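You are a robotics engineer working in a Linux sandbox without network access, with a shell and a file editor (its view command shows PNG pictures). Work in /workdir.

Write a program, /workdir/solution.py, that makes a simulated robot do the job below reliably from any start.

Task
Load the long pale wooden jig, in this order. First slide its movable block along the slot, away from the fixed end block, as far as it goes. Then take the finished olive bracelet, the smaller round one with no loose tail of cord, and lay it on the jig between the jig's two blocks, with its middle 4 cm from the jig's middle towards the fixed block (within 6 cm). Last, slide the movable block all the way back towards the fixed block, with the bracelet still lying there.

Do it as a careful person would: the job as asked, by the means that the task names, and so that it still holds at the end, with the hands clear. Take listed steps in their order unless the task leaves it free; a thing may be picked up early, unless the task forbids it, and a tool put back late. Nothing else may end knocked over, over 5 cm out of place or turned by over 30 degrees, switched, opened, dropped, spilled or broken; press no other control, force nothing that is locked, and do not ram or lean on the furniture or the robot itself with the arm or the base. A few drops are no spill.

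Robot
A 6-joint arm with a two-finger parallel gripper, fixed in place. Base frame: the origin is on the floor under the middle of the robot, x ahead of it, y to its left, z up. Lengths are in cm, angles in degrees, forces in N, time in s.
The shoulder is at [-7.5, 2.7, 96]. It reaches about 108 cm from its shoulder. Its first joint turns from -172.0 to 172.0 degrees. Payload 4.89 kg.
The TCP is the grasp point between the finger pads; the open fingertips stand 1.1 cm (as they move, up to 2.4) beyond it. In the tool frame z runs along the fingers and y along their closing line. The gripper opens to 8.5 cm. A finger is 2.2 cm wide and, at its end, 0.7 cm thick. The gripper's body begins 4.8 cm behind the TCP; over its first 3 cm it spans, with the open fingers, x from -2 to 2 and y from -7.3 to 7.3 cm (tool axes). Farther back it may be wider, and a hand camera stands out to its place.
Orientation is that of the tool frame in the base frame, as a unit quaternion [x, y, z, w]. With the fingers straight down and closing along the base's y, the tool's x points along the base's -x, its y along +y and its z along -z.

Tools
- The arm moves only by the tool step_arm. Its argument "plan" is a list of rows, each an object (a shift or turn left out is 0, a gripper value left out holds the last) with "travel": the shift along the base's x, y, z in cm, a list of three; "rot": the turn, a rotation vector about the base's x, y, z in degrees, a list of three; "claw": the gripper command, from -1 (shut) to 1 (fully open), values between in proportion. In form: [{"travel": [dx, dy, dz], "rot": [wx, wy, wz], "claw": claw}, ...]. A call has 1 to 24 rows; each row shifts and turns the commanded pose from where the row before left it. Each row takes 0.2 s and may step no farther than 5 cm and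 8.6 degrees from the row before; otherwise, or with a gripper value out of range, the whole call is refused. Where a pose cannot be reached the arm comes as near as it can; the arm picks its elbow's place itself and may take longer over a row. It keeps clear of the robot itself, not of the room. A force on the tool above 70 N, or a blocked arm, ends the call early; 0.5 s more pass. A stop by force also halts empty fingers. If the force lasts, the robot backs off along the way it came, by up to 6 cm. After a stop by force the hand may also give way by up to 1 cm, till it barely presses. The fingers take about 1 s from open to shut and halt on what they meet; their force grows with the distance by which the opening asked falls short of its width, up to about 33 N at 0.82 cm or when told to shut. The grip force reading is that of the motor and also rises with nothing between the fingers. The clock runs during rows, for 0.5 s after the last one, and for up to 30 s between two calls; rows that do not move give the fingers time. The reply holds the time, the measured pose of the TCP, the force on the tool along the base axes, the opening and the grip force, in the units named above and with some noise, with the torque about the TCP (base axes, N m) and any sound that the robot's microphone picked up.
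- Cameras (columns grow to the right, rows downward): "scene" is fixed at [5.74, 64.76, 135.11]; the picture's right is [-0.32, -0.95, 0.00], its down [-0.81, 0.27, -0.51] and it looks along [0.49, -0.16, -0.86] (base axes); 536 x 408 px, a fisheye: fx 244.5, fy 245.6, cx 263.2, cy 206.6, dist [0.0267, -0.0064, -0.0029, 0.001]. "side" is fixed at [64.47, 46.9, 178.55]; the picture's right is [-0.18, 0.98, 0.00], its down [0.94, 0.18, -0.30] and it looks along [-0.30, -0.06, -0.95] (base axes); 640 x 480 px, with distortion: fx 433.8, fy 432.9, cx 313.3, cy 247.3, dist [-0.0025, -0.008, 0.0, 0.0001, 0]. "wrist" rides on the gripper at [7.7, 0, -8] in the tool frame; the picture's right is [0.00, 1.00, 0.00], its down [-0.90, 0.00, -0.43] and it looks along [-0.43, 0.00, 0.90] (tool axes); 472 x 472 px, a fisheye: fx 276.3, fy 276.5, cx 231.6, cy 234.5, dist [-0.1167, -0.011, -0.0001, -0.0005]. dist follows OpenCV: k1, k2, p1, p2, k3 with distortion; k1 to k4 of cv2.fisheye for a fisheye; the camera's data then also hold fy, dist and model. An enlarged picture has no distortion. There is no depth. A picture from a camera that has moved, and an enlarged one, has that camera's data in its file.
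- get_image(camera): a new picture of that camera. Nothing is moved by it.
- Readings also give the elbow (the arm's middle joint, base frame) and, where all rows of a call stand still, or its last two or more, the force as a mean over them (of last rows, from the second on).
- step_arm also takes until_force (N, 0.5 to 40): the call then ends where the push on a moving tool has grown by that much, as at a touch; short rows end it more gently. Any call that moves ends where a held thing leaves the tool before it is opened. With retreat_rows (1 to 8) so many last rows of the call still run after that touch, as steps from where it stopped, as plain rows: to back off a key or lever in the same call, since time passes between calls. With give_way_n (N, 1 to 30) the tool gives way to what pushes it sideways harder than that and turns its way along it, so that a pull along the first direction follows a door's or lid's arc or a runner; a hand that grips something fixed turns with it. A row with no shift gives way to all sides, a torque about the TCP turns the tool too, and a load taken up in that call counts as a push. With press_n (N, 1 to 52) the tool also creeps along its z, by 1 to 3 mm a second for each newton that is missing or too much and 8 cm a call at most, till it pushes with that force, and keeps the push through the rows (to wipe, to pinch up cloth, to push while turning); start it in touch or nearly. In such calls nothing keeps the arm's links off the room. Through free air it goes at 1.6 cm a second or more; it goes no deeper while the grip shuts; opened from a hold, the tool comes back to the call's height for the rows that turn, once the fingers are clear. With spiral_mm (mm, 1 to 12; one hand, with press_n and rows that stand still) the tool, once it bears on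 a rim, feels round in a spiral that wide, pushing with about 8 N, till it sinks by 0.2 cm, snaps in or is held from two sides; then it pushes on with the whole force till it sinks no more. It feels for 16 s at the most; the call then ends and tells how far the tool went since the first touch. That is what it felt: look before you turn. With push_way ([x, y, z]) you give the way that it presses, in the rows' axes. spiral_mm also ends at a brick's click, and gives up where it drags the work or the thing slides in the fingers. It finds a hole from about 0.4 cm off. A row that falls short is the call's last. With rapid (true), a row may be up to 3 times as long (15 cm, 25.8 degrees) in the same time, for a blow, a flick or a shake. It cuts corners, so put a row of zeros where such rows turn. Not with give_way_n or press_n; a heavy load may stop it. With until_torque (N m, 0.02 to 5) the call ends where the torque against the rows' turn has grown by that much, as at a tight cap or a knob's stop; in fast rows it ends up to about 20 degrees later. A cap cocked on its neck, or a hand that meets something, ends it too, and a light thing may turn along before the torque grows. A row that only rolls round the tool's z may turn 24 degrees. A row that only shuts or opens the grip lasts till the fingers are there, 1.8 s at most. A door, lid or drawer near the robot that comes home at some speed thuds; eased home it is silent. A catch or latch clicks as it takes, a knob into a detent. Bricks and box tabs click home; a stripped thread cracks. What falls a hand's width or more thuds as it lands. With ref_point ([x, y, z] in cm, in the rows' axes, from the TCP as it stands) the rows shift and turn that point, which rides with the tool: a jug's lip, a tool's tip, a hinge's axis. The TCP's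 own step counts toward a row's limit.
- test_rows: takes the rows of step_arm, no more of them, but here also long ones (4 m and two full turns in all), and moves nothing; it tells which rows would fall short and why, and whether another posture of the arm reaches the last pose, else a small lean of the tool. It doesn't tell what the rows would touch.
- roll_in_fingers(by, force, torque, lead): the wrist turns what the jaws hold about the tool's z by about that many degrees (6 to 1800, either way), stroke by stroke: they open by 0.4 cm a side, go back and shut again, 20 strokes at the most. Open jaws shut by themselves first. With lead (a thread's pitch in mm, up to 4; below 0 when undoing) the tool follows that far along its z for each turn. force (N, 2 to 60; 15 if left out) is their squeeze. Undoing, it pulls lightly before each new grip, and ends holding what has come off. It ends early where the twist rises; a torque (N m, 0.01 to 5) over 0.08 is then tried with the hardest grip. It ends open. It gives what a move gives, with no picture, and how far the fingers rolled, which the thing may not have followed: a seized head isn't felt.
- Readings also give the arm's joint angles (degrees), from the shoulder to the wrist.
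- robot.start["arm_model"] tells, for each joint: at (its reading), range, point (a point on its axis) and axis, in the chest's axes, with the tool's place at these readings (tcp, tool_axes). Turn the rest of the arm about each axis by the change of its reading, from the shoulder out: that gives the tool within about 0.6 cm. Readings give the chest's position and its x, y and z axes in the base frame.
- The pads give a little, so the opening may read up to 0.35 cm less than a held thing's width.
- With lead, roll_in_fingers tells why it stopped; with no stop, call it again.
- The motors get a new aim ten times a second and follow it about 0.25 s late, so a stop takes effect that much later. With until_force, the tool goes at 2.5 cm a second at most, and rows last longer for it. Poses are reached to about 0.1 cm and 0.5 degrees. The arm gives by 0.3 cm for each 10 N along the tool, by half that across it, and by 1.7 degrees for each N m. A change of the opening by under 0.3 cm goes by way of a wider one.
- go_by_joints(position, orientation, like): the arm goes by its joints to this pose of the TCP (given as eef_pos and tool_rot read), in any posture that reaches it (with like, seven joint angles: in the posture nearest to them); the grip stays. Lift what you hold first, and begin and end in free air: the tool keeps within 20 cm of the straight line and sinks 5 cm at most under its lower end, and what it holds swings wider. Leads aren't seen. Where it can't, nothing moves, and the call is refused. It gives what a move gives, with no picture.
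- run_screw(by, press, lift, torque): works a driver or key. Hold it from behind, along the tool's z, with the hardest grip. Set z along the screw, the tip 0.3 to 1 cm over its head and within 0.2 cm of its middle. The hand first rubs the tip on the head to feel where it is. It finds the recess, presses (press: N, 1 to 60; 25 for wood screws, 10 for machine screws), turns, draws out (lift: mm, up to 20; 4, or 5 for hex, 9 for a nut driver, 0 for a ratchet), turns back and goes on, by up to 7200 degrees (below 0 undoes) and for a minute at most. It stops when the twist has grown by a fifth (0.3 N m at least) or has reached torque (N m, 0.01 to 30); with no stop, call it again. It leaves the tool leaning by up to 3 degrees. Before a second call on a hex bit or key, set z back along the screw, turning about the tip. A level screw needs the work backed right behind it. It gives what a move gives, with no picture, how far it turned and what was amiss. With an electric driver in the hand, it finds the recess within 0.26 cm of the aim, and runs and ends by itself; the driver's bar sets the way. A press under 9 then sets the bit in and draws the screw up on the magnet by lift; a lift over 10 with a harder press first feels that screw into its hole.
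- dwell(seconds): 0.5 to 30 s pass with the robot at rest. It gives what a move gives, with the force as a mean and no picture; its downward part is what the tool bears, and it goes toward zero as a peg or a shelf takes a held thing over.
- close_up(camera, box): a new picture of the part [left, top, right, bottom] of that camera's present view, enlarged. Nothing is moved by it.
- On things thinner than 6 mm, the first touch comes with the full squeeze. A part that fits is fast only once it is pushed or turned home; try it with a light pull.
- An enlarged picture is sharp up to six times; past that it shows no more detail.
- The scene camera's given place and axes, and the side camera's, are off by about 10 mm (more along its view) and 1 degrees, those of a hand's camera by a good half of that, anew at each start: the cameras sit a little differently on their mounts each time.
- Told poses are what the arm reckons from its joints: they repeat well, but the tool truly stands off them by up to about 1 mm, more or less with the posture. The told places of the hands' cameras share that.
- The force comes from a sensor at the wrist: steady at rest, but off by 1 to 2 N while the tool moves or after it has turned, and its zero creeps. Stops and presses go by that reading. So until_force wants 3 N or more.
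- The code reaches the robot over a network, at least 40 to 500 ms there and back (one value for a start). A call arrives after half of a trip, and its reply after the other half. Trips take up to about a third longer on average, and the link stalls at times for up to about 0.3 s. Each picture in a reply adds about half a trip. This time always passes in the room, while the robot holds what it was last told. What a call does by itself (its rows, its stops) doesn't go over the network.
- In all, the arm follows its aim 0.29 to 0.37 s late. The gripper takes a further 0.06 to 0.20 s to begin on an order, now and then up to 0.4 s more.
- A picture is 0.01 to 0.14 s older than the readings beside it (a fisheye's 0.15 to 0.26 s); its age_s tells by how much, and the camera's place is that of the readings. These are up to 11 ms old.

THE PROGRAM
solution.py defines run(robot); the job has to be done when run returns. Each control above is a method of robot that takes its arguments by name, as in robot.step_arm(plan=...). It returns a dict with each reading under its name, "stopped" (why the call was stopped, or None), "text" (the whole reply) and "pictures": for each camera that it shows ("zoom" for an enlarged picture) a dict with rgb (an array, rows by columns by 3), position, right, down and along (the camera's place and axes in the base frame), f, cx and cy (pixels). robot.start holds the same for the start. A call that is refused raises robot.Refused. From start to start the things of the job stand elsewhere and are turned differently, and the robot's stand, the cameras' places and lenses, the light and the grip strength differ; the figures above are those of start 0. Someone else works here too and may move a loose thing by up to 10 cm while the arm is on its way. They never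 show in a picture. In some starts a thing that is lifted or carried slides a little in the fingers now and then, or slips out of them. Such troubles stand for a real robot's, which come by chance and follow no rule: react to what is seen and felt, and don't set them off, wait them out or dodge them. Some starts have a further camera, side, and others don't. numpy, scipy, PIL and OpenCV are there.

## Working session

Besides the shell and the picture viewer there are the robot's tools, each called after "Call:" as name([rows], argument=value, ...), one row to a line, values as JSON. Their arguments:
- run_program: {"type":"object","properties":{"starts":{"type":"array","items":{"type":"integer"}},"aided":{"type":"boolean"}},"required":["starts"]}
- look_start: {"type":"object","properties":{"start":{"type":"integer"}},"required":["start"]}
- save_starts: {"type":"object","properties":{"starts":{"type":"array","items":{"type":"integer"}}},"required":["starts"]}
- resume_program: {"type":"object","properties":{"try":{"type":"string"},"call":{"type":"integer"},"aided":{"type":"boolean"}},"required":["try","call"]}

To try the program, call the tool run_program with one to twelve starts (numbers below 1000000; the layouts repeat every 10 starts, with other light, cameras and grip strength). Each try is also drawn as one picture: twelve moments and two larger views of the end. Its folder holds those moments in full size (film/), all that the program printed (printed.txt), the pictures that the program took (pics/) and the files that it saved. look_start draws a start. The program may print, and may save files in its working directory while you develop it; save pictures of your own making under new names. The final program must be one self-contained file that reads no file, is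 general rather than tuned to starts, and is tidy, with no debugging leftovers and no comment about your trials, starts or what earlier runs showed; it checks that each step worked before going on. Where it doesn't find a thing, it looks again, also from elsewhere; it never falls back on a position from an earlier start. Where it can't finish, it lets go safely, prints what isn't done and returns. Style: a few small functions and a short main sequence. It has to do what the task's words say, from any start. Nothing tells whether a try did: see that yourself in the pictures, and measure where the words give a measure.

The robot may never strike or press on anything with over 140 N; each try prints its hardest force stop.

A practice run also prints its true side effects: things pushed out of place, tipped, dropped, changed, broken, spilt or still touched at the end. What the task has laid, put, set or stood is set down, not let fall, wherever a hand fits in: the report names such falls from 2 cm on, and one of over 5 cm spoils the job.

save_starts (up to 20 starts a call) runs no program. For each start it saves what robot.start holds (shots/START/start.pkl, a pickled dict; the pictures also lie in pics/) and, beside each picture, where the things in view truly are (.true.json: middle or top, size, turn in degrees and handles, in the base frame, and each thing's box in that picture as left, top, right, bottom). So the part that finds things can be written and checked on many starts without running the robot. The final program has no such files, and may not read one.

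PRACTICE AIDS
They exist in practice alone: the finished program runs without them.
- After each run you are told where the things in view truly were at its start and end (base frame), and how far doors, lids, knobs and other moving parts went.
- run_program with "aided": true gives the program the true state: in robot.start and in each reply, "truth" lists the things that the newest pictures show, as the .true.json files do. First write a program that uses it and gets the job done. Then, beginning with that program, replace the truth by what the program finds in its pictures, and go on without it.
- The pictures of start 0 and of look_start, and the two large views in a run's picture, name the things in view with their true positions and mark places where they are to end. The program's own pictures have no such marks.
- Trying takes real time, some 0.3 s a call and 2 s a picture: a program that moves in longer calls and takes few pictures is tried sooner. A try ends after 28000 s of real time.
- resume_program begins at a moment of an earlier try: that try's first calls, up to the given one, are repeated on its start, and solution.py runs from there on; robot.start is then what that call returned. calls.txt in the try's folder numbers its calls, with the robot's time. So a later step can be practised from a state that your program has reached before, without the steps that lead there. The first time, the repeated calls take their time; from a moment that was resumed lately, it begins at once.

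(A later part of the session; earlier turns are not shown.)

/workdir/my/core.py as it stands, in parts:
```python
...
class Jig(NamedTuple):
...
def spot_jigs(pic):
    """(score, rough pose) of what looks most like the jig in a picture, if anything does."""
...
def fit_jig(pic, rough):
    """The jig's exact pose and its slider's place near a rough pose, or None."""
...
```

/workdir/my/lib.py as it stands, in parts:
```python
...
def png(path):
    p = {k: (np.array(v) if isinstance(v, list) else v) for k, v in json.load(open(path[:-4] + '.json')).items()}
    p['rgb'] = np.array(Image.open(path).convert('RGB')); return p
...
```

View /workdir/runs/005_start4/film.png

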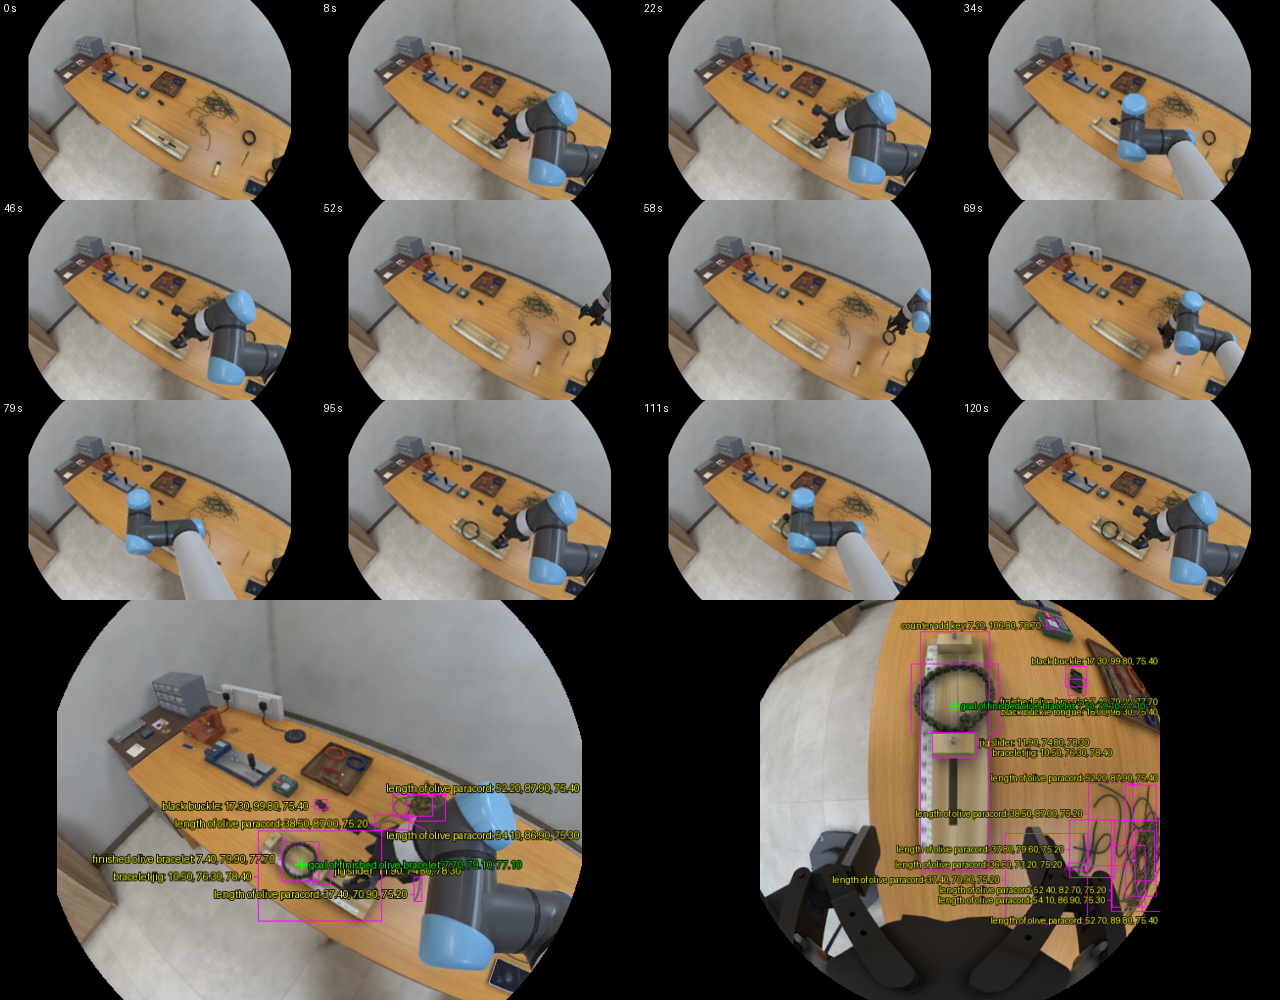

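Call:
run_program(starts=[20,21,22,23,24,25,26,27,28,29])

```text
start 20: the program ran to its end; ended at 120 s after 71 calls; force stops 0; side effects: none; picture: runs/006_start20/film.png
truly, at the start (base frame, cm): jig slider middle [24.7, 55.9, 78.3], slid to 4.0 (shut 0.0, open 8.0); finished olive bracelet middle [68.7, 42.4, 75.9], turned 52.0 degrees; bracelet jig middle [20.5, 60.1, 78.4], turned -45.0 degrees; yellow lighter middle [35.9, 43.7, 75.6], turned -132.0 degrees; lighter button middle [37.8, 46.8, 75.5], slid to -0.0 (shut 0.0, open 0.4); length of olive paracord middle [37.4, 63.8, 75.2]; length of olive paracord middle [36.8, 66.1, 75.2]; cord offcut middle [55.9, 41.3, 75.2]; length of olive paracord middle [37.8, 72.5, 75.2]; cord offcut middle [58.8, 43.6, 75.2]
truly, at the end (base frame, cm): jig slider middle [22.2, 58.6, 78.3], slid to 0.02 (shut 0.0, open 8.0); finished olive bracelet middle [17.2, 62.9, 77.7], turned -23.0 degrees; bracelet jig middle [20.8, 60.0, 78.4], turned -45.0 degrees; lighter button middle [37.8, 46.8, 75.5], slid to -0.0 (shut 0.0, open 0.4); yellow lighter middle [35.9, 43.7, 75.6], turned -132.0 degrees; length of olive paracord middle [37.4, 63.8, 75.2]; length of olive paracord middle [36.8, 66.1, 75.2]; length of olive paracord middle [37.8, 72.5, 75.2]; length of olive paracord middle [38.5, 79.9, 75.2]; cord offcut middle [55.9, 41.3, 75.2]; cord offcut middle [58.8, 43.6, 75.2]; length of olive paracord middle [52.4, 75.6, 75.2]; length of olive paracord middle [52.2, 80.8, 75.4]; length of olive paracord middle [54.1, 79.8, 75.3]; length of olive paracord middle [52.7, 82.7, 75.4]; length of olive paracord middle [52.7, 82.6, 75.4]
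truly, parts that move: jig slider slides from 0 (shut) to 80 (open) mm: 40 at the start, 0.2 to 80 on the way, 0.2 at the end; lighter button slides from 0 (shut) to 4 (open) mm: -0 at the start, -0 to -0 on the way, -0 at the end; phone side key slides from 0 (shut) to 2 (open) mm: -0 at the start, -0 to -0 on the way, -0 at the end
Done: the bracelet lies on the jig and the block is slid back.
{'push_slider': 2, 'pick_ring': 1, 'carry_ring': 1, 'view_jig': 8}

start 21: the program ran to its end; ended at 125 s after 72 calls; force stops 0; side effects: none; picture: runs/006_start21/film.png
truly, at the start (base frame, cm): jig slider middle [24.7, 62.9, 78.3], slid to 4.0 (shut 0.0, open 8.0); finished olive bracelet middle [72.1, 47.5, 75.9], turned -176.0 degrees; bracelet jig middle [20.5, 67.2, 78.4], turned -45.0 degrees
truly, at the end (base frame, cm): jig slider middle [22.2, 65.9, 78.3], slid to -0.0 (shut 0.0, open 8.0); finished olive bracelet middle [17.3, 71.2, 77.7], turned -94.0 degrees; bracelet jig middle [20.8, 67.3, 78.4], turned -45.0 degrees; lighter button middle [37.8, 53.9, 75.5], slid to -0.0 (shut 0.0, open 0.4); yellow lighter middle [35.9, 50.8, 75.6], turned -132.0 degrees; length of olive paracord middle [37.4, 70.9, 75.2]; length of olive paracord middle [36.8, 73.2, 75.2]; length of olive paracord middle [37.8, 79.6, 75.2]; length of olive paracord middle [38.5, 87.0, 75.2]; cord offcut middle [55.9, 48.4, 75.2]; cord offcut middle [58.8, 50.7, 75.2]; length of olive paracord middle [52.4, 82.7, 75.2]; length of olive paracord middle [52.2, 87.9, 75.4]; length of olive paracord middle [54.1, 86.9, 75.3]; length of olive paracord middle [52.7, 89.8, 75.4]; length of olive paracord middle [52.7, 89.7, 75.4]
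truly, parts that move: jig slider slides from 0 (shut) to 80 (open) mm: 40 at the start, -0 to 80 on the way, -0 at the end; lighter button slides from 0 (shut) to 4 (open) mm: -0 at the start, -0 to -0 on the way, -0 at the end; phone side key slides from 0 (shut) to 2 (open) mm: -0 at the start, -0 to -0 on the way, -0 at the end; counter add key slides from 0 (shut) to 2 (open) mm: -0 at the start, -0 to -0 on the way, -0 at the end; counter clear key slides from 0 (shut) to 2 (open) mm: -0 at the start, -0 to -0 on the way, -0 at the end
Done: the bracelet lies on the jig and the block is slid back.
{'push_slider': 2, 'pick_ring': 1, 'carry_ring': 1, 'view_jig': 8}

start 22: the program ran to its end; ended at 131 s after 74 calls; force stops 0; side effects: none; picture: runs/006_start22/film.png
truly, at the start (base frame, cm): jig slider middle [24.7, 62.9, 78.3], slid to 4.0 (shut 0.0, open 8.0); finished olive bracelet middle [71.9, 51.9, 75.9], turned -84.0 degrees; bracelet jig middle [20.5, 67.2, 78.4], turned -45.0 degrees; cracked phone middle [54.9, 28.7, 75.4], turned -47.0 degrees; bracelet tail middle [59.2, 33.1, 75.2]; cord offcut middle [55.8, 48.4, 75.2]; olive bracelet with the bare white core middle [70.5, 27.7, 76.0], turned -45.0 degrees; cord offcut middle [58.8, 50.7, 75.2]; yellow lighter middle [35.9, 50.8, 75.6], turned -132.0 degrees; olive spool middle [79.9, 32.8, 81.8], turned -45.0 degrees; lighter button middle [37.8, 53.9, 75.5], slid to -0.0 (shut 0.0, open 0.4)
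truly, at the end (base frame, cm): jig slider middle [22.2, 65.8, 78.3], slid to -0.0 (shut 0.0, open 8.0); finished olive bracelet middle [17.2, 71.5, 77.7], turned -172.0 degrees; bracelet jig middle [20.8, 67.2, 78.4], turned -45.0 degrees; lighter button middle [37.8, 53.9, 75.5], slid to -0.0 (shut 0.0, open 0.4); yellow lighter middle [35.9, 50.8, 75.6], turned -132.0 degrees; length of olive paracord middle [37.4, 70.9, 75.2]; length of olive paracord middle [36.8, 73.2, 75.2]; length of olive paracord middle [37.7, 79.6, 75.2]; length of olive paracord middle [38.4, 87.0, 75.2]; cord offcut middle [55.8, 48.4, 75.2]; cord offcut middle [58.8, 50.7, 75.2]; length of olive paracord middle [52.4, 82.7, 75.2]; length of olive paracord middle [52.2, 87.9, 75.4]; length of olive paracord middle [54.1, 86.9, 75.3]; length of olive paracord middle [52.6, 89.8, 75.4]; length of olive paracord middle [52.6, 89.7, 75.4]
truly, parts that move: jig slider slides from 0 (shut) to 80 (open) mm: 40 at the start, -0 to 80 on the way, -0 at the end; lighter button slides from 0 (shut) to 4 (open) mm: -0 at the start, -0 to -0 on the way, -0 at the end; phone side key slides from 0 (shut) to 2 (open) mm: -0 at the start, -0 to -0 on the way, -0 at the end; counter add key slides from 0 (shut) to 2 (open) mm: -0 at the start, -0 to -0 on the way, -0 at the end
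Done: the bracelet lies on the jig and the block is slid back.
{'push_slider': 2, 'pick_ring': 1, 'carry_ring': 1, 'view_jig': 8}

start 23: the program ran to its end; ended at 147 s after 87 calls; force stops 0; side effects: none; picture: runs/006_start23/film.png
truly, at the start (base frame, cm): jig slider middle [24.7, 62.9, 78.3], slid to 4.0 (shut 0.0, open 8.0); finished olive bracelet middle [76.4, 47.5, 75.9], turned 144.0 degrees; bracelet jig middle [20.5, 67.2, 78.4], turned -45.0 degrees
truly, at the end (base frame, cm): jig slider middle [17.6, 68.2, 78.3], slid to -0.0 (shut 0.0, open 8.0); finished olive bracelet middle [12.8, 72.6, 77.7], turned 68.0 degrees; bracelet jig middle [16.1, 69.6, 78.4], turned -44.0 degrees; lighter button middle [37.8, 53.9, 75.5], slid to -0.0 (shut 0.0, open 0.4); length of olive paracord middle [37.4, 70.9, 75.2]; yellow lighter middle [35.9, 50.8, 75.6], turned -132.0 degrees; length of olive paracord middle [36.8, 73.2, 75.2]; length of olive paracord middle [37.8, 79.6, 75.2]; length of olive paracord middle [38.5, 87.0, 75.2]; cord offcut middle [55.9, 48.4, 75.2]; length of olive paracord middle [52.4, 82.7, 75.2]; black buckle tongue middle [18.0, 98.3, 75.4], turned 25.0 degrees; cord offcut middle [58.8, 50.7, 75.2]; length of olive paracord middle [52.2, 87.9, 75.4]; black buckle middle [17.3, 99.8, 75.4], turned 25.0 degrees; length of olive paracord middle [54.1, 86.9, 75.3]
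truly, parts that move: jig slider slides from 0 (shut) to 80 (open) mm: 40 at the start, -0 to 80 on the way, -0 at the end; lighter button slides from 0 (shut) to 4 (open) mm: -0 at the start, -0 to -0 on the way, -0 at the end; phone side key slides from 0 (shut) to 2 (open) mm: -0 at the start, -0 to -0 on the way, -0 at the end; counter add key slides from 0 (shut) to 2 (open) mm: -0 at the start, -0 to -0 on the way, -0 at the end; counter clear key slides from 0 (shut) to 2 (open) mm: -0 at the start, -0 to -0 on the way, -0 at the end
Done: the bracelet lies on the jig and the block is slid back.
{'push_slider': 3, 'pick_ring': 1, 'carry_ring': 1, 'view_jig': 9}

start 24: the program ran to its end; ended at 116 s after 72 calls; force stops 0; side effects: none; picture: runs/006_start24/film.png
truly, at the start (base frame, cm): jig slider middle [14.6, 71.9, 78.3], slid to 4.0 (shut 0.0, open 8.0); finished olive bracelet middle [65.9, 59.0, 75.9], turned -31.0 degrees; bracelet jig middle [10.5, 76.3, 78.4], turned -47.0 degrees
truly, at the end (base frame, cm): jig slider middle [11.9, 74.9, 78.3], slid to -0.0 (shut 0.0, open 8.0); finished olive bracelet middle [7.4, 80.0, 77.7], turned 60.0 degrees; bracelet jig middle [10.6, 76.4, 78.4], turned -47.0 degrees; length of olive paracord middle [36.8, 73.2, 75.2]; length of olive paracord middle [37.4, 70.9, 75.2]; length of olive paracord middle [37.7, 79.6, 75.2]; lighter button middle [37.8, 53.9, 75.5], slid to -0.0 (shut 0.0, open 0.4); yellow lighter middle [35.9, 50.8, 75.6], turned -132.0 degrees; length of olive paracord middle [38.4, 87.0, 75.2]; black buckle tongue middle [17.9, 98.3, 75.4], turned 25.0 degrees; black buckle middle [17.2, 99.8, 75.4], turned 25.0 degrees; length of olive paracord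 middle [52.4, 82.7, 75.2]; counter add key middle [7.2, 106.8, 78.7], slid to -0.0 (shut 0.0, open 0.2); length of olive paracord middle [52.2, 87.9, 75.4]; length of olive paracord middle [54.1, 86.9, 75.3]; length of olive paracord middle [52.6, 89.8, 75.4]
truly, parts that move: jig slider slides from 0 (shut) to 80 (open) mm: 40 at the start, -0 to 80 on the way, -0 at the end; lighter button slides from 0 (shut) to 4 (open) mm: -0 at the start, -0 to -0 on the way, -0 at the end; counter add key slides from 0 (shut) to 2 (open) mm: -0 at the start, -0 to -0 on the way, -0 at the end; counter clear key slides from 0 (shut) to 2 (open) mm: -0 at the start, -0 to -0 on the way, -0 at the end
Done: the bracelet lies on the jig and the block is slid back.
{'push_slider': 2, 'pick_ring': 1, 'carry_ring': 1, 'view_jig': 8}

start 25: the program ran to its end; ended at 122 s after 75 calls; force stops 0; side effects: none; picture: runs/006_start25/film.png
truly, at the start (base frame, cm): jig slider middle [28.3, 59.4, 78.3], slid to 4.0 (shut 0.0, open 8.0); finished olive bracelet middle [70.3, 57.6, 75.9], turned -26.0 degrees; bracelet jig middle [24.0, 63.6, 78.4], turned -45.0 degrees
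truly, at the end (base frame, cm): jig slider middle [25.2, 62.0, 78.3], slid to 0.0 (shut 0.0, open 8.0); finished olive bracelet middle [20.7, 66.8, 77.7], turned 48.0 degrees; bracelet jig middle [23.8, 63.5, 78.4], turned -45.0 degrees; lighter button middle [41.3, 50.4, 75.5], slid to -0.0 (shut 0.0, open 0.4); yellow lighter middle [39.4, 47.3, 75.6], turned -132.0 degrees; length of olive paracord middle [40.9, 67.4, 75.2]; length of olive paracord middle [40.4, 69.6, 75.2]; length of olive paracord middle [41.3, 76.0, 75.2]; length of olive paracord middle [42.0, 83.5, 75.2]; cord offcut middle [59.4, 44.9, 75.2]; cord offcut middle [62.3, 47.2, 75.2]; length of olive paracord middle [55.9, 79.2, 75.2]; length of olive paracord middle [55.7, 84.3, 75.4]; length of olive paracord middle [57.6, 83.3, 75.3]; length of olive paracord middle [56.2, 86.3, 75.4]; length of olive paracord middle [56.2, 86.2, 75.4]
truly, parts that move: jig slider slides from 0 (shut) to 80 (open) mm: 40 at the start, -0 to 80 on the way, 0 at the end; lighter button slides from 0 (shut) to 4 (open) mm: -0 at the start, -0 to -0 on the way, -0 at the end; black buckle left prong turns from 0 (shut) to 11 (open) degrees: -0 at the start, -0 to -0 on the way, -0 at the end; counter add key slides from 0 (shut) to 2 (open) mm: -0 at the start, -0 to -0 on the way, -0 at the end; counter clear key slides from 0 (shut) to 2 (open) mm: -0 at the start, -0 to -0 on the way, -0 at the end
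Done: the bracelet lies on the jig and the block is slid back.
{'push_slider': 2, 'pick_ring': 1, 'carry_ring': 1, 'view_jig': 8}

start 26: the program ran to its end; ended at 112 s after 71 calls; force stops 0; side effects: none; picture: runs/006_start26/film.png
truly, at the start (base frame, cm): jig slider middle [24.7, 70.0, 78.3], slid to 4.0 (shut 0.0, open 8.0); finished olive bracelet middle [68.0, 62.3, 75.9], turned -114.0 degrees; bracelet jig middle [20.5, 74.2, 78.4], turned -45.0 degrees
truly, at the end (base frame, cm): jig slider middle [21.9, 72.9, 78.3], slid to -0.0 (shut 0.0, open 8.0); finished olive bracelet middle [16.8, 78.7, 77.7], turned -161.0 degrees; bracelet jig middle [20.5, 74.4, 78.4], turned -45.0 degrees; lighter button middle [37.8, 61.0, 75.5], slid to -0.0 (shut 0.0, open 0.4); yellow lighter middle [35.9, 57.9, 75.6], turned -132.0 degrees; length of olive paracord middle [37.4, 78.0, 75.2]; length of olive paracord middle [36.8, 80.2, 75.2]; length of olive paracord middle [37.8, 86.6, 75.2]; length of olive paracord middle [38.5, 94.1, 75.2]; cord offcut middle [55.9, 55.5, 75.2]; cord offcut middle [58.8, 57.8, 75.2]; length of olive paracord middle [52.4, 89.8, 75.2]; length of olive paracord middle [52.2, 94.9, 75.4]; length of olive paracord middle [54.1, 93.9, 75.3]; length of olive paracord middle [52.7, 96.9, 75.4]; length of olive paracord middle [52.7, 96.8, 75.4]
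truly, parts that move: jig slider slides from 0 (shut) to 80 (open) mm: 40 at the start, -0 to 80 on the way, -0 at the end; lighter button slides from 0 (shut) to 4 (open) mm: -0 at the start, -0 to -0 on the way, -0 at the end; phone side key slides from 0 (shut) to 2 (open) mm: -0 at the start, -0 to -0 on the way, -0 at the end; counter add key slides from 0 (shut) to 2 (open) mm: -0 at the start, -0 to -0 on the way, -0 at the end; counter clear key slides from 0 (shut) to 2 (open) mm: -0 at the start, -0 to -0 on the way, -0 at the end
Done: the bracelet lies on the jig and the block is slid back.
{'push_slider': 2, 'pick_ring': 1, 'carry_ring': 1, 'view_jig': 8}

start 27: the program ran to its end; ended at 130 s after 71 calls; force stops 0; side effects: none; picture: runs/006_start27/film.png
truly, at the start (base frame, cm): jig slider middle [21.2, 59.4, 78.3], slid to 4.0 (shut 0.0, open 8.0); finished olive bracelet middle [70.4, 45.0, 75.9], turned 9.0 degrees; bracelet jig middle [17.0, 63.6, 78.4], turned -45.0 degrees
truly, at the end (base frame, cm): jig slider middle [18.4, 62.2, 78.3], slid to -0.0 (shut 0.0, open 8.0); finished olive bracelet middle [13.1, 67.2, 77.7], turned -73.0 degrees; bracelet jig middle [17.0, 63.6, 78.4], turned -45.0 degrees; lighter button middle [34.3, 50.4, 75.5], slid to -0.0 (shut 0.0, open 0.4); yellow lighter middle [32.3, 47.2, 75.6], turned -132.0 degrees; length of olive paracord middle [33.9, 67.4, 75.2]; length of olive paracord middle [33.3, 69.6, 75.2]; length of olive paracord middle [34.2, 76.0, 75.2]; length of olive paracord middle [34.9, 83.5, 75.2]; cord offcut middle [52.3, 44.9, 75.2]; cord offcut middle [55.3, 47.1, 75.2]; length of olive paracord middle [48.9, 79.2, 75.2]; length of olive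 paracord middle [48.7, 84.3, 75.4]; length of olive paracord middle [50.6, 83.3, 75.3]; length of olive paracord middle [49.1, 86.3, 75.4]; length of olive paracord middle [49.1, 86.2, 75.4]
truly, parts that move: jig slider slides from 0 (shut) to 80 (open) mm: 40 at the start, -0 to 80 on the way, -0 at the end; lighter button slides from 0 (shut) to 4 (open) mm: -0 at the start, -0 to -0 on the way, -0 at the end; phone side key slides from 0 (shut) to 2 (open) mm: -0 at the start, -0 to -0 on the way, -0 at the end; counter add key slides from 0 (shut) to 2 (open) mm: -0 at the start, -0 to -0 on the way, -0 at the end
Done: the bracelet lies on the jig and the block is slid back.
{'push_slider': 2, 'pick_ring': 1, 'carry_ring': 1, 'view_jig': 8}

start 28: the program ran to its end; ended at 132 s after 84 calls; force stops 0; side effects: none; picture: runs/006_start28/film.png
truly, at the start (base frame, cm): jig slider middle [24.7, 62.9, 78.3], slid to 4.0 (shut 0.0, open 8.0); finished olive bracelet middle [68.0, 45.6, 75.9], turned 42.0 degrees; bracelet jig middle [20.5, 67.2, 78.4], turned -45.0 degrees
truly, at the end (base frame, cm): jig slider middle [15.5, 72.0, 78.3], slid to -0.0 (shut 0.0, open 8.0); finished olive bracelet middle [10.3, 76.7, 77.7], turned -45.0 degrees; bracelet jig middle [14.1, 73.5, 78.4], turned -45.0 degrees; length of olive paracord middle [37.4, 70.9, 75.2]; length of olive paracord middle [36.8, 73.2, 75.2]; lighter button middle [37.8, 53.9, 75.5], slid to -0.0 (shut 0.0, open 0.4); yellow lighter middle [35.9, 50.8, 75.6], turned -132.0 degrees; length of olive paracord middle [37.8, 79.6, 75.2]; length of olive paracord middle [38.5, 87.0, 75.2]; black buckle tongue middle [18.0, 98.3, 75.4], turned 25.0 degrees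; black buckle middle [17.3, 99.8, 75.4], turned 25.0 degrees; length of olive paracord middle [52.4, 82.7, 75.2]; length of olive paracord middle [52.2, 87.9, 75.4]; cord offcut middle [55.9, 48.4, 75.2]; length of olive paracord middle [54.1, 86.9, 75.3]; length of olive paracord middle [52.7, 89.8, 75.4]
truly, parts that move: jig slider slides from 0 (shut) to 80 (open) mm: 40 at the start, -0 to 80 on the way, -0 at the end; lighter button slides from 0 (shut) to 4 (open) mm: -0 at the start, -0 to -0 on the way, -0 at the end; counter add key slides from 0 (shut) to 2 (open) mm: -0 at the start, -0 to -0 on the way, -0 at the end; phone side key slides from 0 (shut) to 2 (open) mm: -0 at the start, -0 to -0 on the way, -0 at the end; counter clear key slides from 0 (shut) to 2 (open) mm: -0 at the start, -0 to -0 on the way, -0 at the end
Done: the bracelet lies on the jig and the block is slid back.
{'push_slider': 3, 'pick_ring': 1, 'carry_ring': 1, 'view_jig': 9}

start 29: the program ran to its end; ended at 151 s after 90 calls; force stops 0; side effects: none; picture: runs/006_start29/film.png
truly, at the start (base frame, cm): jig slider middle [24.7, 62.9, 78.3], slid to 4.0 (shut 0.0, open 8.0); finished olive bracelet middle [71.3, 46.9, 75.9], turned -38.0 degrees; bracelet jig middle [20.5, 67.2, 78.4], turned -45.0 degrees; cracked phone middle [54.9, 28.7, 75.4], turned -47.0 degrees; bracelet tail middle [59.3, 33.0, 75.2]; olive bracelet with the bare white core middle [70.5, 27.7, 76.0], turned -45.0 degrees; cord offcut middle [55.9, 48.4, 75.2]; yellow lighter middle [35.9, 50.8, 75.6], turned -132.0 degrees; olive spool middle [79.9, 32.8, 81.8], turned -45.0 degrees; cord offcut middle [58.8, 50.7, 75.2]; lighter button middle [37.8, 53.9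, 75.5], slid to -0.0 (shut 0.0, open 0.4)
truly, at the end (base frame, cm): jig slider middle [13.9, 67.7, 78.3], slid to -0.0 (shut 0.0, open 8.0); finished olive bracelet middle [8.9, 72.4, 77.7], turned -112.0 degrees; bracelet jig middle [12.5, 69.0, 78.4], turned -43.0 degrees; yellow lighter middle [35.9, 50.8, 75.6], turned -132.0 degrees; lighter button middle [37.8, 53.9, 75.5], slid to -0.0 (shut 0.0, open 0.4); length of olive paracord middle [37.4, 70.9, 75.2]; length of olive paracord middle [36.8, 73.2, 75.2]; length of olive paracord middle [37.8, 79.6, 75.2]; length of olive paracord middle [38.5, 87.0, 75.2]; black buckle tongue middle [18.0, 98.3, 75.4], turned 25.0 degrees; black buckle middle [17.3, 99.8, 75.4], turned 25.0 degrees; cord offcut middle [55.9, 48.4, 75.2]; length of olive paracord middle [52.4, 82.7, 75.2]; cord offcut middle [58.8, 50.7, 75.2]; length of olive paracord middle [52.2, 87.9, 75.4]
truly, parts that move: jig slider slides from 0 (shut) to 80 (open) mm: 40 at the start, -0 to 80 on the way, -0 at the end; lighter button slides from 0 (shut) to 4 (open) mm: -0 at the start, -0 to -0 on the way, -0 at the end; counter add key slides from 0 (shut) to 2 (open) mm: -0 at the start, -0 to -0 on the way, -0 at the end; phone side key slides from 0 (shut) to 2 (open) mm: -0 at the start, -0 to -0 on the way, -0 at the end; counter clear key slides from 0 (shut) to 2 (open) mm: -0 at the start, -0 to -0 on the way, -0 at the end
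Done: the bracelet lies on the jig and the block is slid back.
{'push_slider': 3, 'pick_ring': 1, 'carry_ring': 1, 'view_jig': 9}
```

```bash
cd /workdir; for s in 23 28 29; do echo == $s; sed -n '9,22p' runs/006_start$s/log.txt | cut -c1-150; done; for s in 22 25; do echo == $s; grep -v step runs/006_start$s/log.txt | sed -n 7,14p; done; python3 - <<'EOF'
import glob,numpy as np
from PIL import Image
rows=[]
for s in (23,28,29):
    fs=sorted(glob.glob(f'runs/006_start{s}/pics/*_wrist.png'))
    rows.append(np.vstack([np.array(Image.open(f).convert('RGB')) for f in fs[5:7]]))
Image.fromarray(np.hstack(rows)).resize((1100,733)).save('my/m.png')
EOF
```

```text
== 23
   step 13 t 25.6 [27.93, 59.76, 93.05] j6 93.1 F [0.7, -0.1, 1.3] w 8.53 0.1  
view_jig -> (pic, Jig[20.56 67.03] yaw -44.8 sc 0.998 sl 6.00) 
   step 1 t 29.0 [27.91, 59.76, 93.04] j6 93.0 F [1.0, -0.7, 1.9] w 8.53 0.0  
   step 4 t 30.8 [24.78, 62.74, 84.83] j6 106.3 F [-0.2, -0.9, 1.1] w 8.53 0.2  
   step 18 t 35.2 [24.8, 62.77, 79.59] j6 106.5 F [-0.5, 0.4, 0.2] w 8.53 0.1  
   step 1 t 37.5 [24.8, 62.77, 79.58] j6 106.5 F [-0.4, 0.5, 0.7] w 0.0 17.6  
   step 1 t 39.7 [24.8, 62.77, 79.58] j6 106.5 F [-0.2, 0.8, 0.8] w 8.53 0.1  
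   step 2 t 41.0 [24.77, 62.75, 85.79] j6 106.5 F [-0.4, 0.6, -0.3] w 8.53 0.1  
push_slider -> None 
   step 2 t 42.2 [24.8, 62.74, 93.0] j6 106.5 F [0.1, 0.5, -0.3] w 8.53 0.2  
   step 4 t 43.9 [27.97, 59.69, 93.09] j6 93.2 F [0.0, 0.8, 0.6] w 8.53 0.0  
   step 2 t 47.6 [23.67, 62.28, 92.94] j6 97.5 F [0.9, 0.6, 0.1] w 8.53 0.2  
view_jig -> (pic, Jig[16.17 69.51] yaw -43.7 sc 0.998 sl 6.00) 
   step 1 t 51.0 [23.68, 62.28, 92.94] j6 97.4 F [1.0, 0.5, -0.3] w 8.53 0.1  
== 28
view_jig -> (pic, Jig[20.56 67.17] yaw -44.9 sc 1.000 sl 6.00) 
   step 1 t 23.0 [27.9, 59.8, 93.02] j6 93.3 F [1.0, -1.2, -1.3] w 8.53 0.0  
   step 4 t 24.5 [24.8, 62.88, 84.8] j6 106.4 F [0.6, -0.9, -0.6] w 8.53 0.1  
   step 18 t 28.8 [24.81, 62.94, 79.55] j6 106.4 F [0.0, 0.0, 0.2] w 8.53 0.0  
   step 1 t 31.0 [24.8, 62.93, 79.56] j6 106.4 F [-0.4, 0.2, -0.1] w 0.0 31.9  
   step 1 t 33.1 [24.8, 62.93, 79.56] j6 106.4 F [-0.3, 0.2, -0.3] w 8.53 0.0  
   step 2 t 34.2 [24.8, 62.91, 85.81] j6 106.4 F [0.5, -0.1, -0.2] w 8.53 0.1  
push_slider -> None 
   step 2 t 35.4 [24.77, 62.89, 93.01] j6 106.4 F [-0.3, 0.1, -0.2] w 8.53 0.1  
   step 4 t 36.9 [28.03, 59.85, 93.08] j6 93.8 F [0.0, 0.1, -0.6] w 8.53 0.0  
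   step 3 t 40.3 [21.38, 66.11, 92.9] j6 102.7 F [0.0, 0.0, -0.9] w 8.53 0.0  
view_jig -> (pic, Jig[13.98 73.55] yaw -45.1 sc 1.000 sl 5.95) 
   step 1 t 43.2 [21.39, 66.09, 92.9] j6 102.7 F [0.1, -0.2, -0.6] w 8.53 0.0  
   step 4 t 44.8 [18.12, 69.35, 84.8] j6 114.0 F [0.1, 0.0, 0.0] w 8.53 0.1  
== 29
calibrate -> Jig[20.57 67.23] yaw -44.6 sc 1.062 sl 6.00 
   step 13 t 30.5 [28.09, 59.9, 92.97] j6 92.9 F [2.6, -2.3, 0.2] w 8.53 0.2  
view_jig -> (pic, Jig[20.61 67.15] yaw -44.6 sc 1.000 sl 5.95) 
   step 1 t 34.0 [28.08, 59.91, 92.97] j6 92.8 F [2.4, -2.1, 0.5] w 8.53 0.1  
   step 4 t 35.6 [24.76, 62.97, 84.85] j6 106.0 F [2.0, -1.9, 0.3] w 8.53 0.1  
   step 18 t 40.1 [24.77, 62.98, 79.57] j6 106.6 F [-0.1, 0.0, -0.1] w 8.53 0.1  
   step 1 t 42.4 [24.77, 62.97, 79.57] j6 106.6 F [-0.4, -0.2, 0.2] w 0.0 20.4  
   step 1 t 44.6 [24.77, 62.97, 79.56] j6 106.6 F [0.0, 0.1, 0.2] w 8.53 0.0  
   step 2 t 45.8 [24.74, 62.91, 85.81] j6 106.6 F [-0.1, 0.1, 0.2] w 8.53 0.0  
push_slider -> None 
   step 2 t 47.1 [24.75, 62.94, 92.99] j6 106.5 F [-0.4, 0.2, -0.4] w 8.53 0.2  
   step 4 t 48.7 [28.07, 59.9, 93.03] j6 92.8 F [0.4, -0.5, -0.5] w 8.53 0.1  
   step 3 t 52.5 [19.74, 61.97, 93.03] j6 99.6 F [0.5, -0.7, 0.0] w 8.53 0.1  
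view_jig -> (pic, Jig[12.22 69.03] yaw -43.0 sc 1.001 sl 6.00) 
== 22
view_jig -> (pic, Jig[20.97 67.07] yaw -44.9 sc 1.003 sl 10.00) 
see_ring -> Ring[72.16 52.02] 
choose_pinch -> ([69.07 55.78], 38.03) 
see_ring -> Ring[72.08 52.07] 
pick_ring -> (0.28, -4.85) 
carry_ring -> True 
let_go -> None 
view_jig -> (pic, Jig[20.95 67.06] yaw -44.9 sc 1.002 sl 9.95) 
== 25
view_jig -> (pic, Jig[24.16 63.31] yaw -45.5 sc 1.002 sl 10.10) 
see_ring -> Ring[70.24 57.8 ] 
choose_pinch -> ([65.95 59.75], 58.8) 
see_ring -> Ring[70.21 57.8 ] 
pick_ring -> (0.51, -4.69) 
carry_ring -> True 
let_go -> None 
view_jig -> (pic, Jig[24.16 63.33] yaw -45.6 sc 1.001 sl 9.95) 
```

View /workdir/my/m.png

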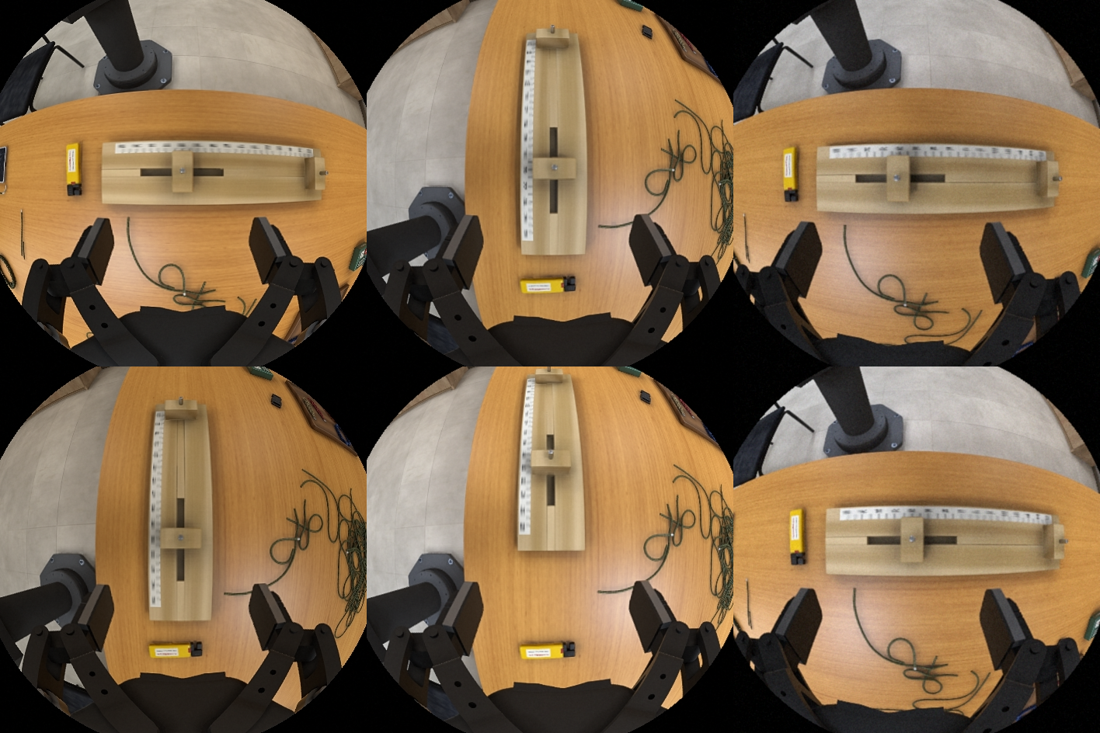

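```bash
cd /workdir; cp solution.py my/v1_ok.py; grep -v step runs/006_start29/log.txt | head -8; cd my; cat > ev4.py <<'EOF'
from core import *
import lib, glob
np.set_printoptions(precision=2, suppress=True)
fs=sorted(glob.glob('../runs/003_start0/pics/*_wrist.png'))
for i,f in enumerate(fs):
    pic=lib.png(f)
    if pic['position'][0]>45: continue
    sp=spot_jigs(pic)
    print(i,pic['position'],[(round(s,2),j.centre,j.yaw) for s,j in sp], fit_jig(pic,Jig(np.array([20.7,59.8]),-45)))
import numpy as np
from PIL import Image
ims=[lib.png(fs[i])['rgb'] for i in (1,17,18,21)]
Image.fromarray(np.hstack(ims)).resize((1400,350)).save('m.png')
EOF
python3 ev4.py | sed 's/np.float64//g; s/array//g' | cut -c1-170 | sed -E 's/([0-9]\.[0-9]{2})[0-9]+/\1/g'
```

```text
view_jig -> (pic, Jig[19.28 67.09] yaw -44.6 sc 1.062 sl 6.00) 
view_jig -> (pic, Jig[19.27 67.09] yaw -44.6 sc 1.061 sl 6.00) 
view_jig -> (pic, Jig[20.71 66.4 ] yaw -44.7 sc 1.058 sl 6.00) 
calibrate -> Jig[20.57 67.23] yaw -44.6 sc 1.062 sl 6.00 
view_jig -> (pic, Jig[20.61 67.15] yaw -44.6 sc 1.000 sl 5.95) 
push_slider -> None 
view_jig -> (pic, Jig[12.22 69.03] yaw -43.0 sc 1.001 sl 6.00) 
push_slider -> None 
0 [ -5.85  47.96 117.88] [(0.86, ([20.15, 59.75]), -45)] Jig(centre=([19.95, 59.94]), yaw=(-45.14), scale=(1.00), slider=(6.0))
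1 [19.23 61.4  87.3 ] [(0.7, ([20.15, 60.46]), -45)] Jig(centre=([20.37, 60.33]), yaw=(-44.84), scale=(0.98), slider=(6.0))
2 [19.22 61.38 87.33] [(0.64, ([20.15, 60.46]), -45)] None
3 [19.91 60.65 87.36] [(0.63, ([20.15, 60.46]), -45)] None
4 [20.73 59.87 87.36] [] None
5 [21.36 59.22 87.39] [] None
6 [21.91 58.65 87.39] [] None
7 [22.19 58.3  87.45] [] None
8 [22.33 58.18 87.44] [(0.63, ([ 54.31, -31.25]), -72)] None
9 [22.34 58.28 87.18] [(0.65, ([20.86, 59.75]), -45)] None
10 [22.21 58.26 97.91] [(0.82, ([20.86, 59.75]), -45)] Jig(centre=([20.8 , 59.81]), yaw=(-44.65), scale=(1.00), slider=(9.45))
16 [23.17 79.9  89.15] [(0.64, ([83.01, 83.96]), 162)] None
17 [15.39 72.01 89.18] [(0.73, ([20.86, 59.75]), -45)] None
18 [15.4  71.99 87.42] [(0.66, ([20.86, 59.75]), -45)] None
19 [15.4  71.99 87.42] [] None
20 [15.31 72.   97.89] [(0.78, ([20.51, 60.1 ]), -45)] Jig(centre=([20.76, 59.93]), yaw=(-44.48), scale=(0.98), slider=(6.0))
21 [22.19 58.2  87.33] [] None
22 [22.19 58.2  87.36] [(0.64, ([ 55.24, -34.1 ]), -72)] None
23 [19.33 61.09 87.34] [] None
24 [16.66 63.74 87.39] [] None
25 [16.51 63.96 87.41] [] None
26 [16.52 63.95 87.41] [(0.69, ([21.92, 58.69]), -45)] None
27 [ 16.55  63.85 102.84] [(0.89, ([20.51, 60.1 ]), -45)] Jig(centre=([20.34, 60.05]), yaw=(-44.92), scale=(0.98), slider=(3.29))
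```

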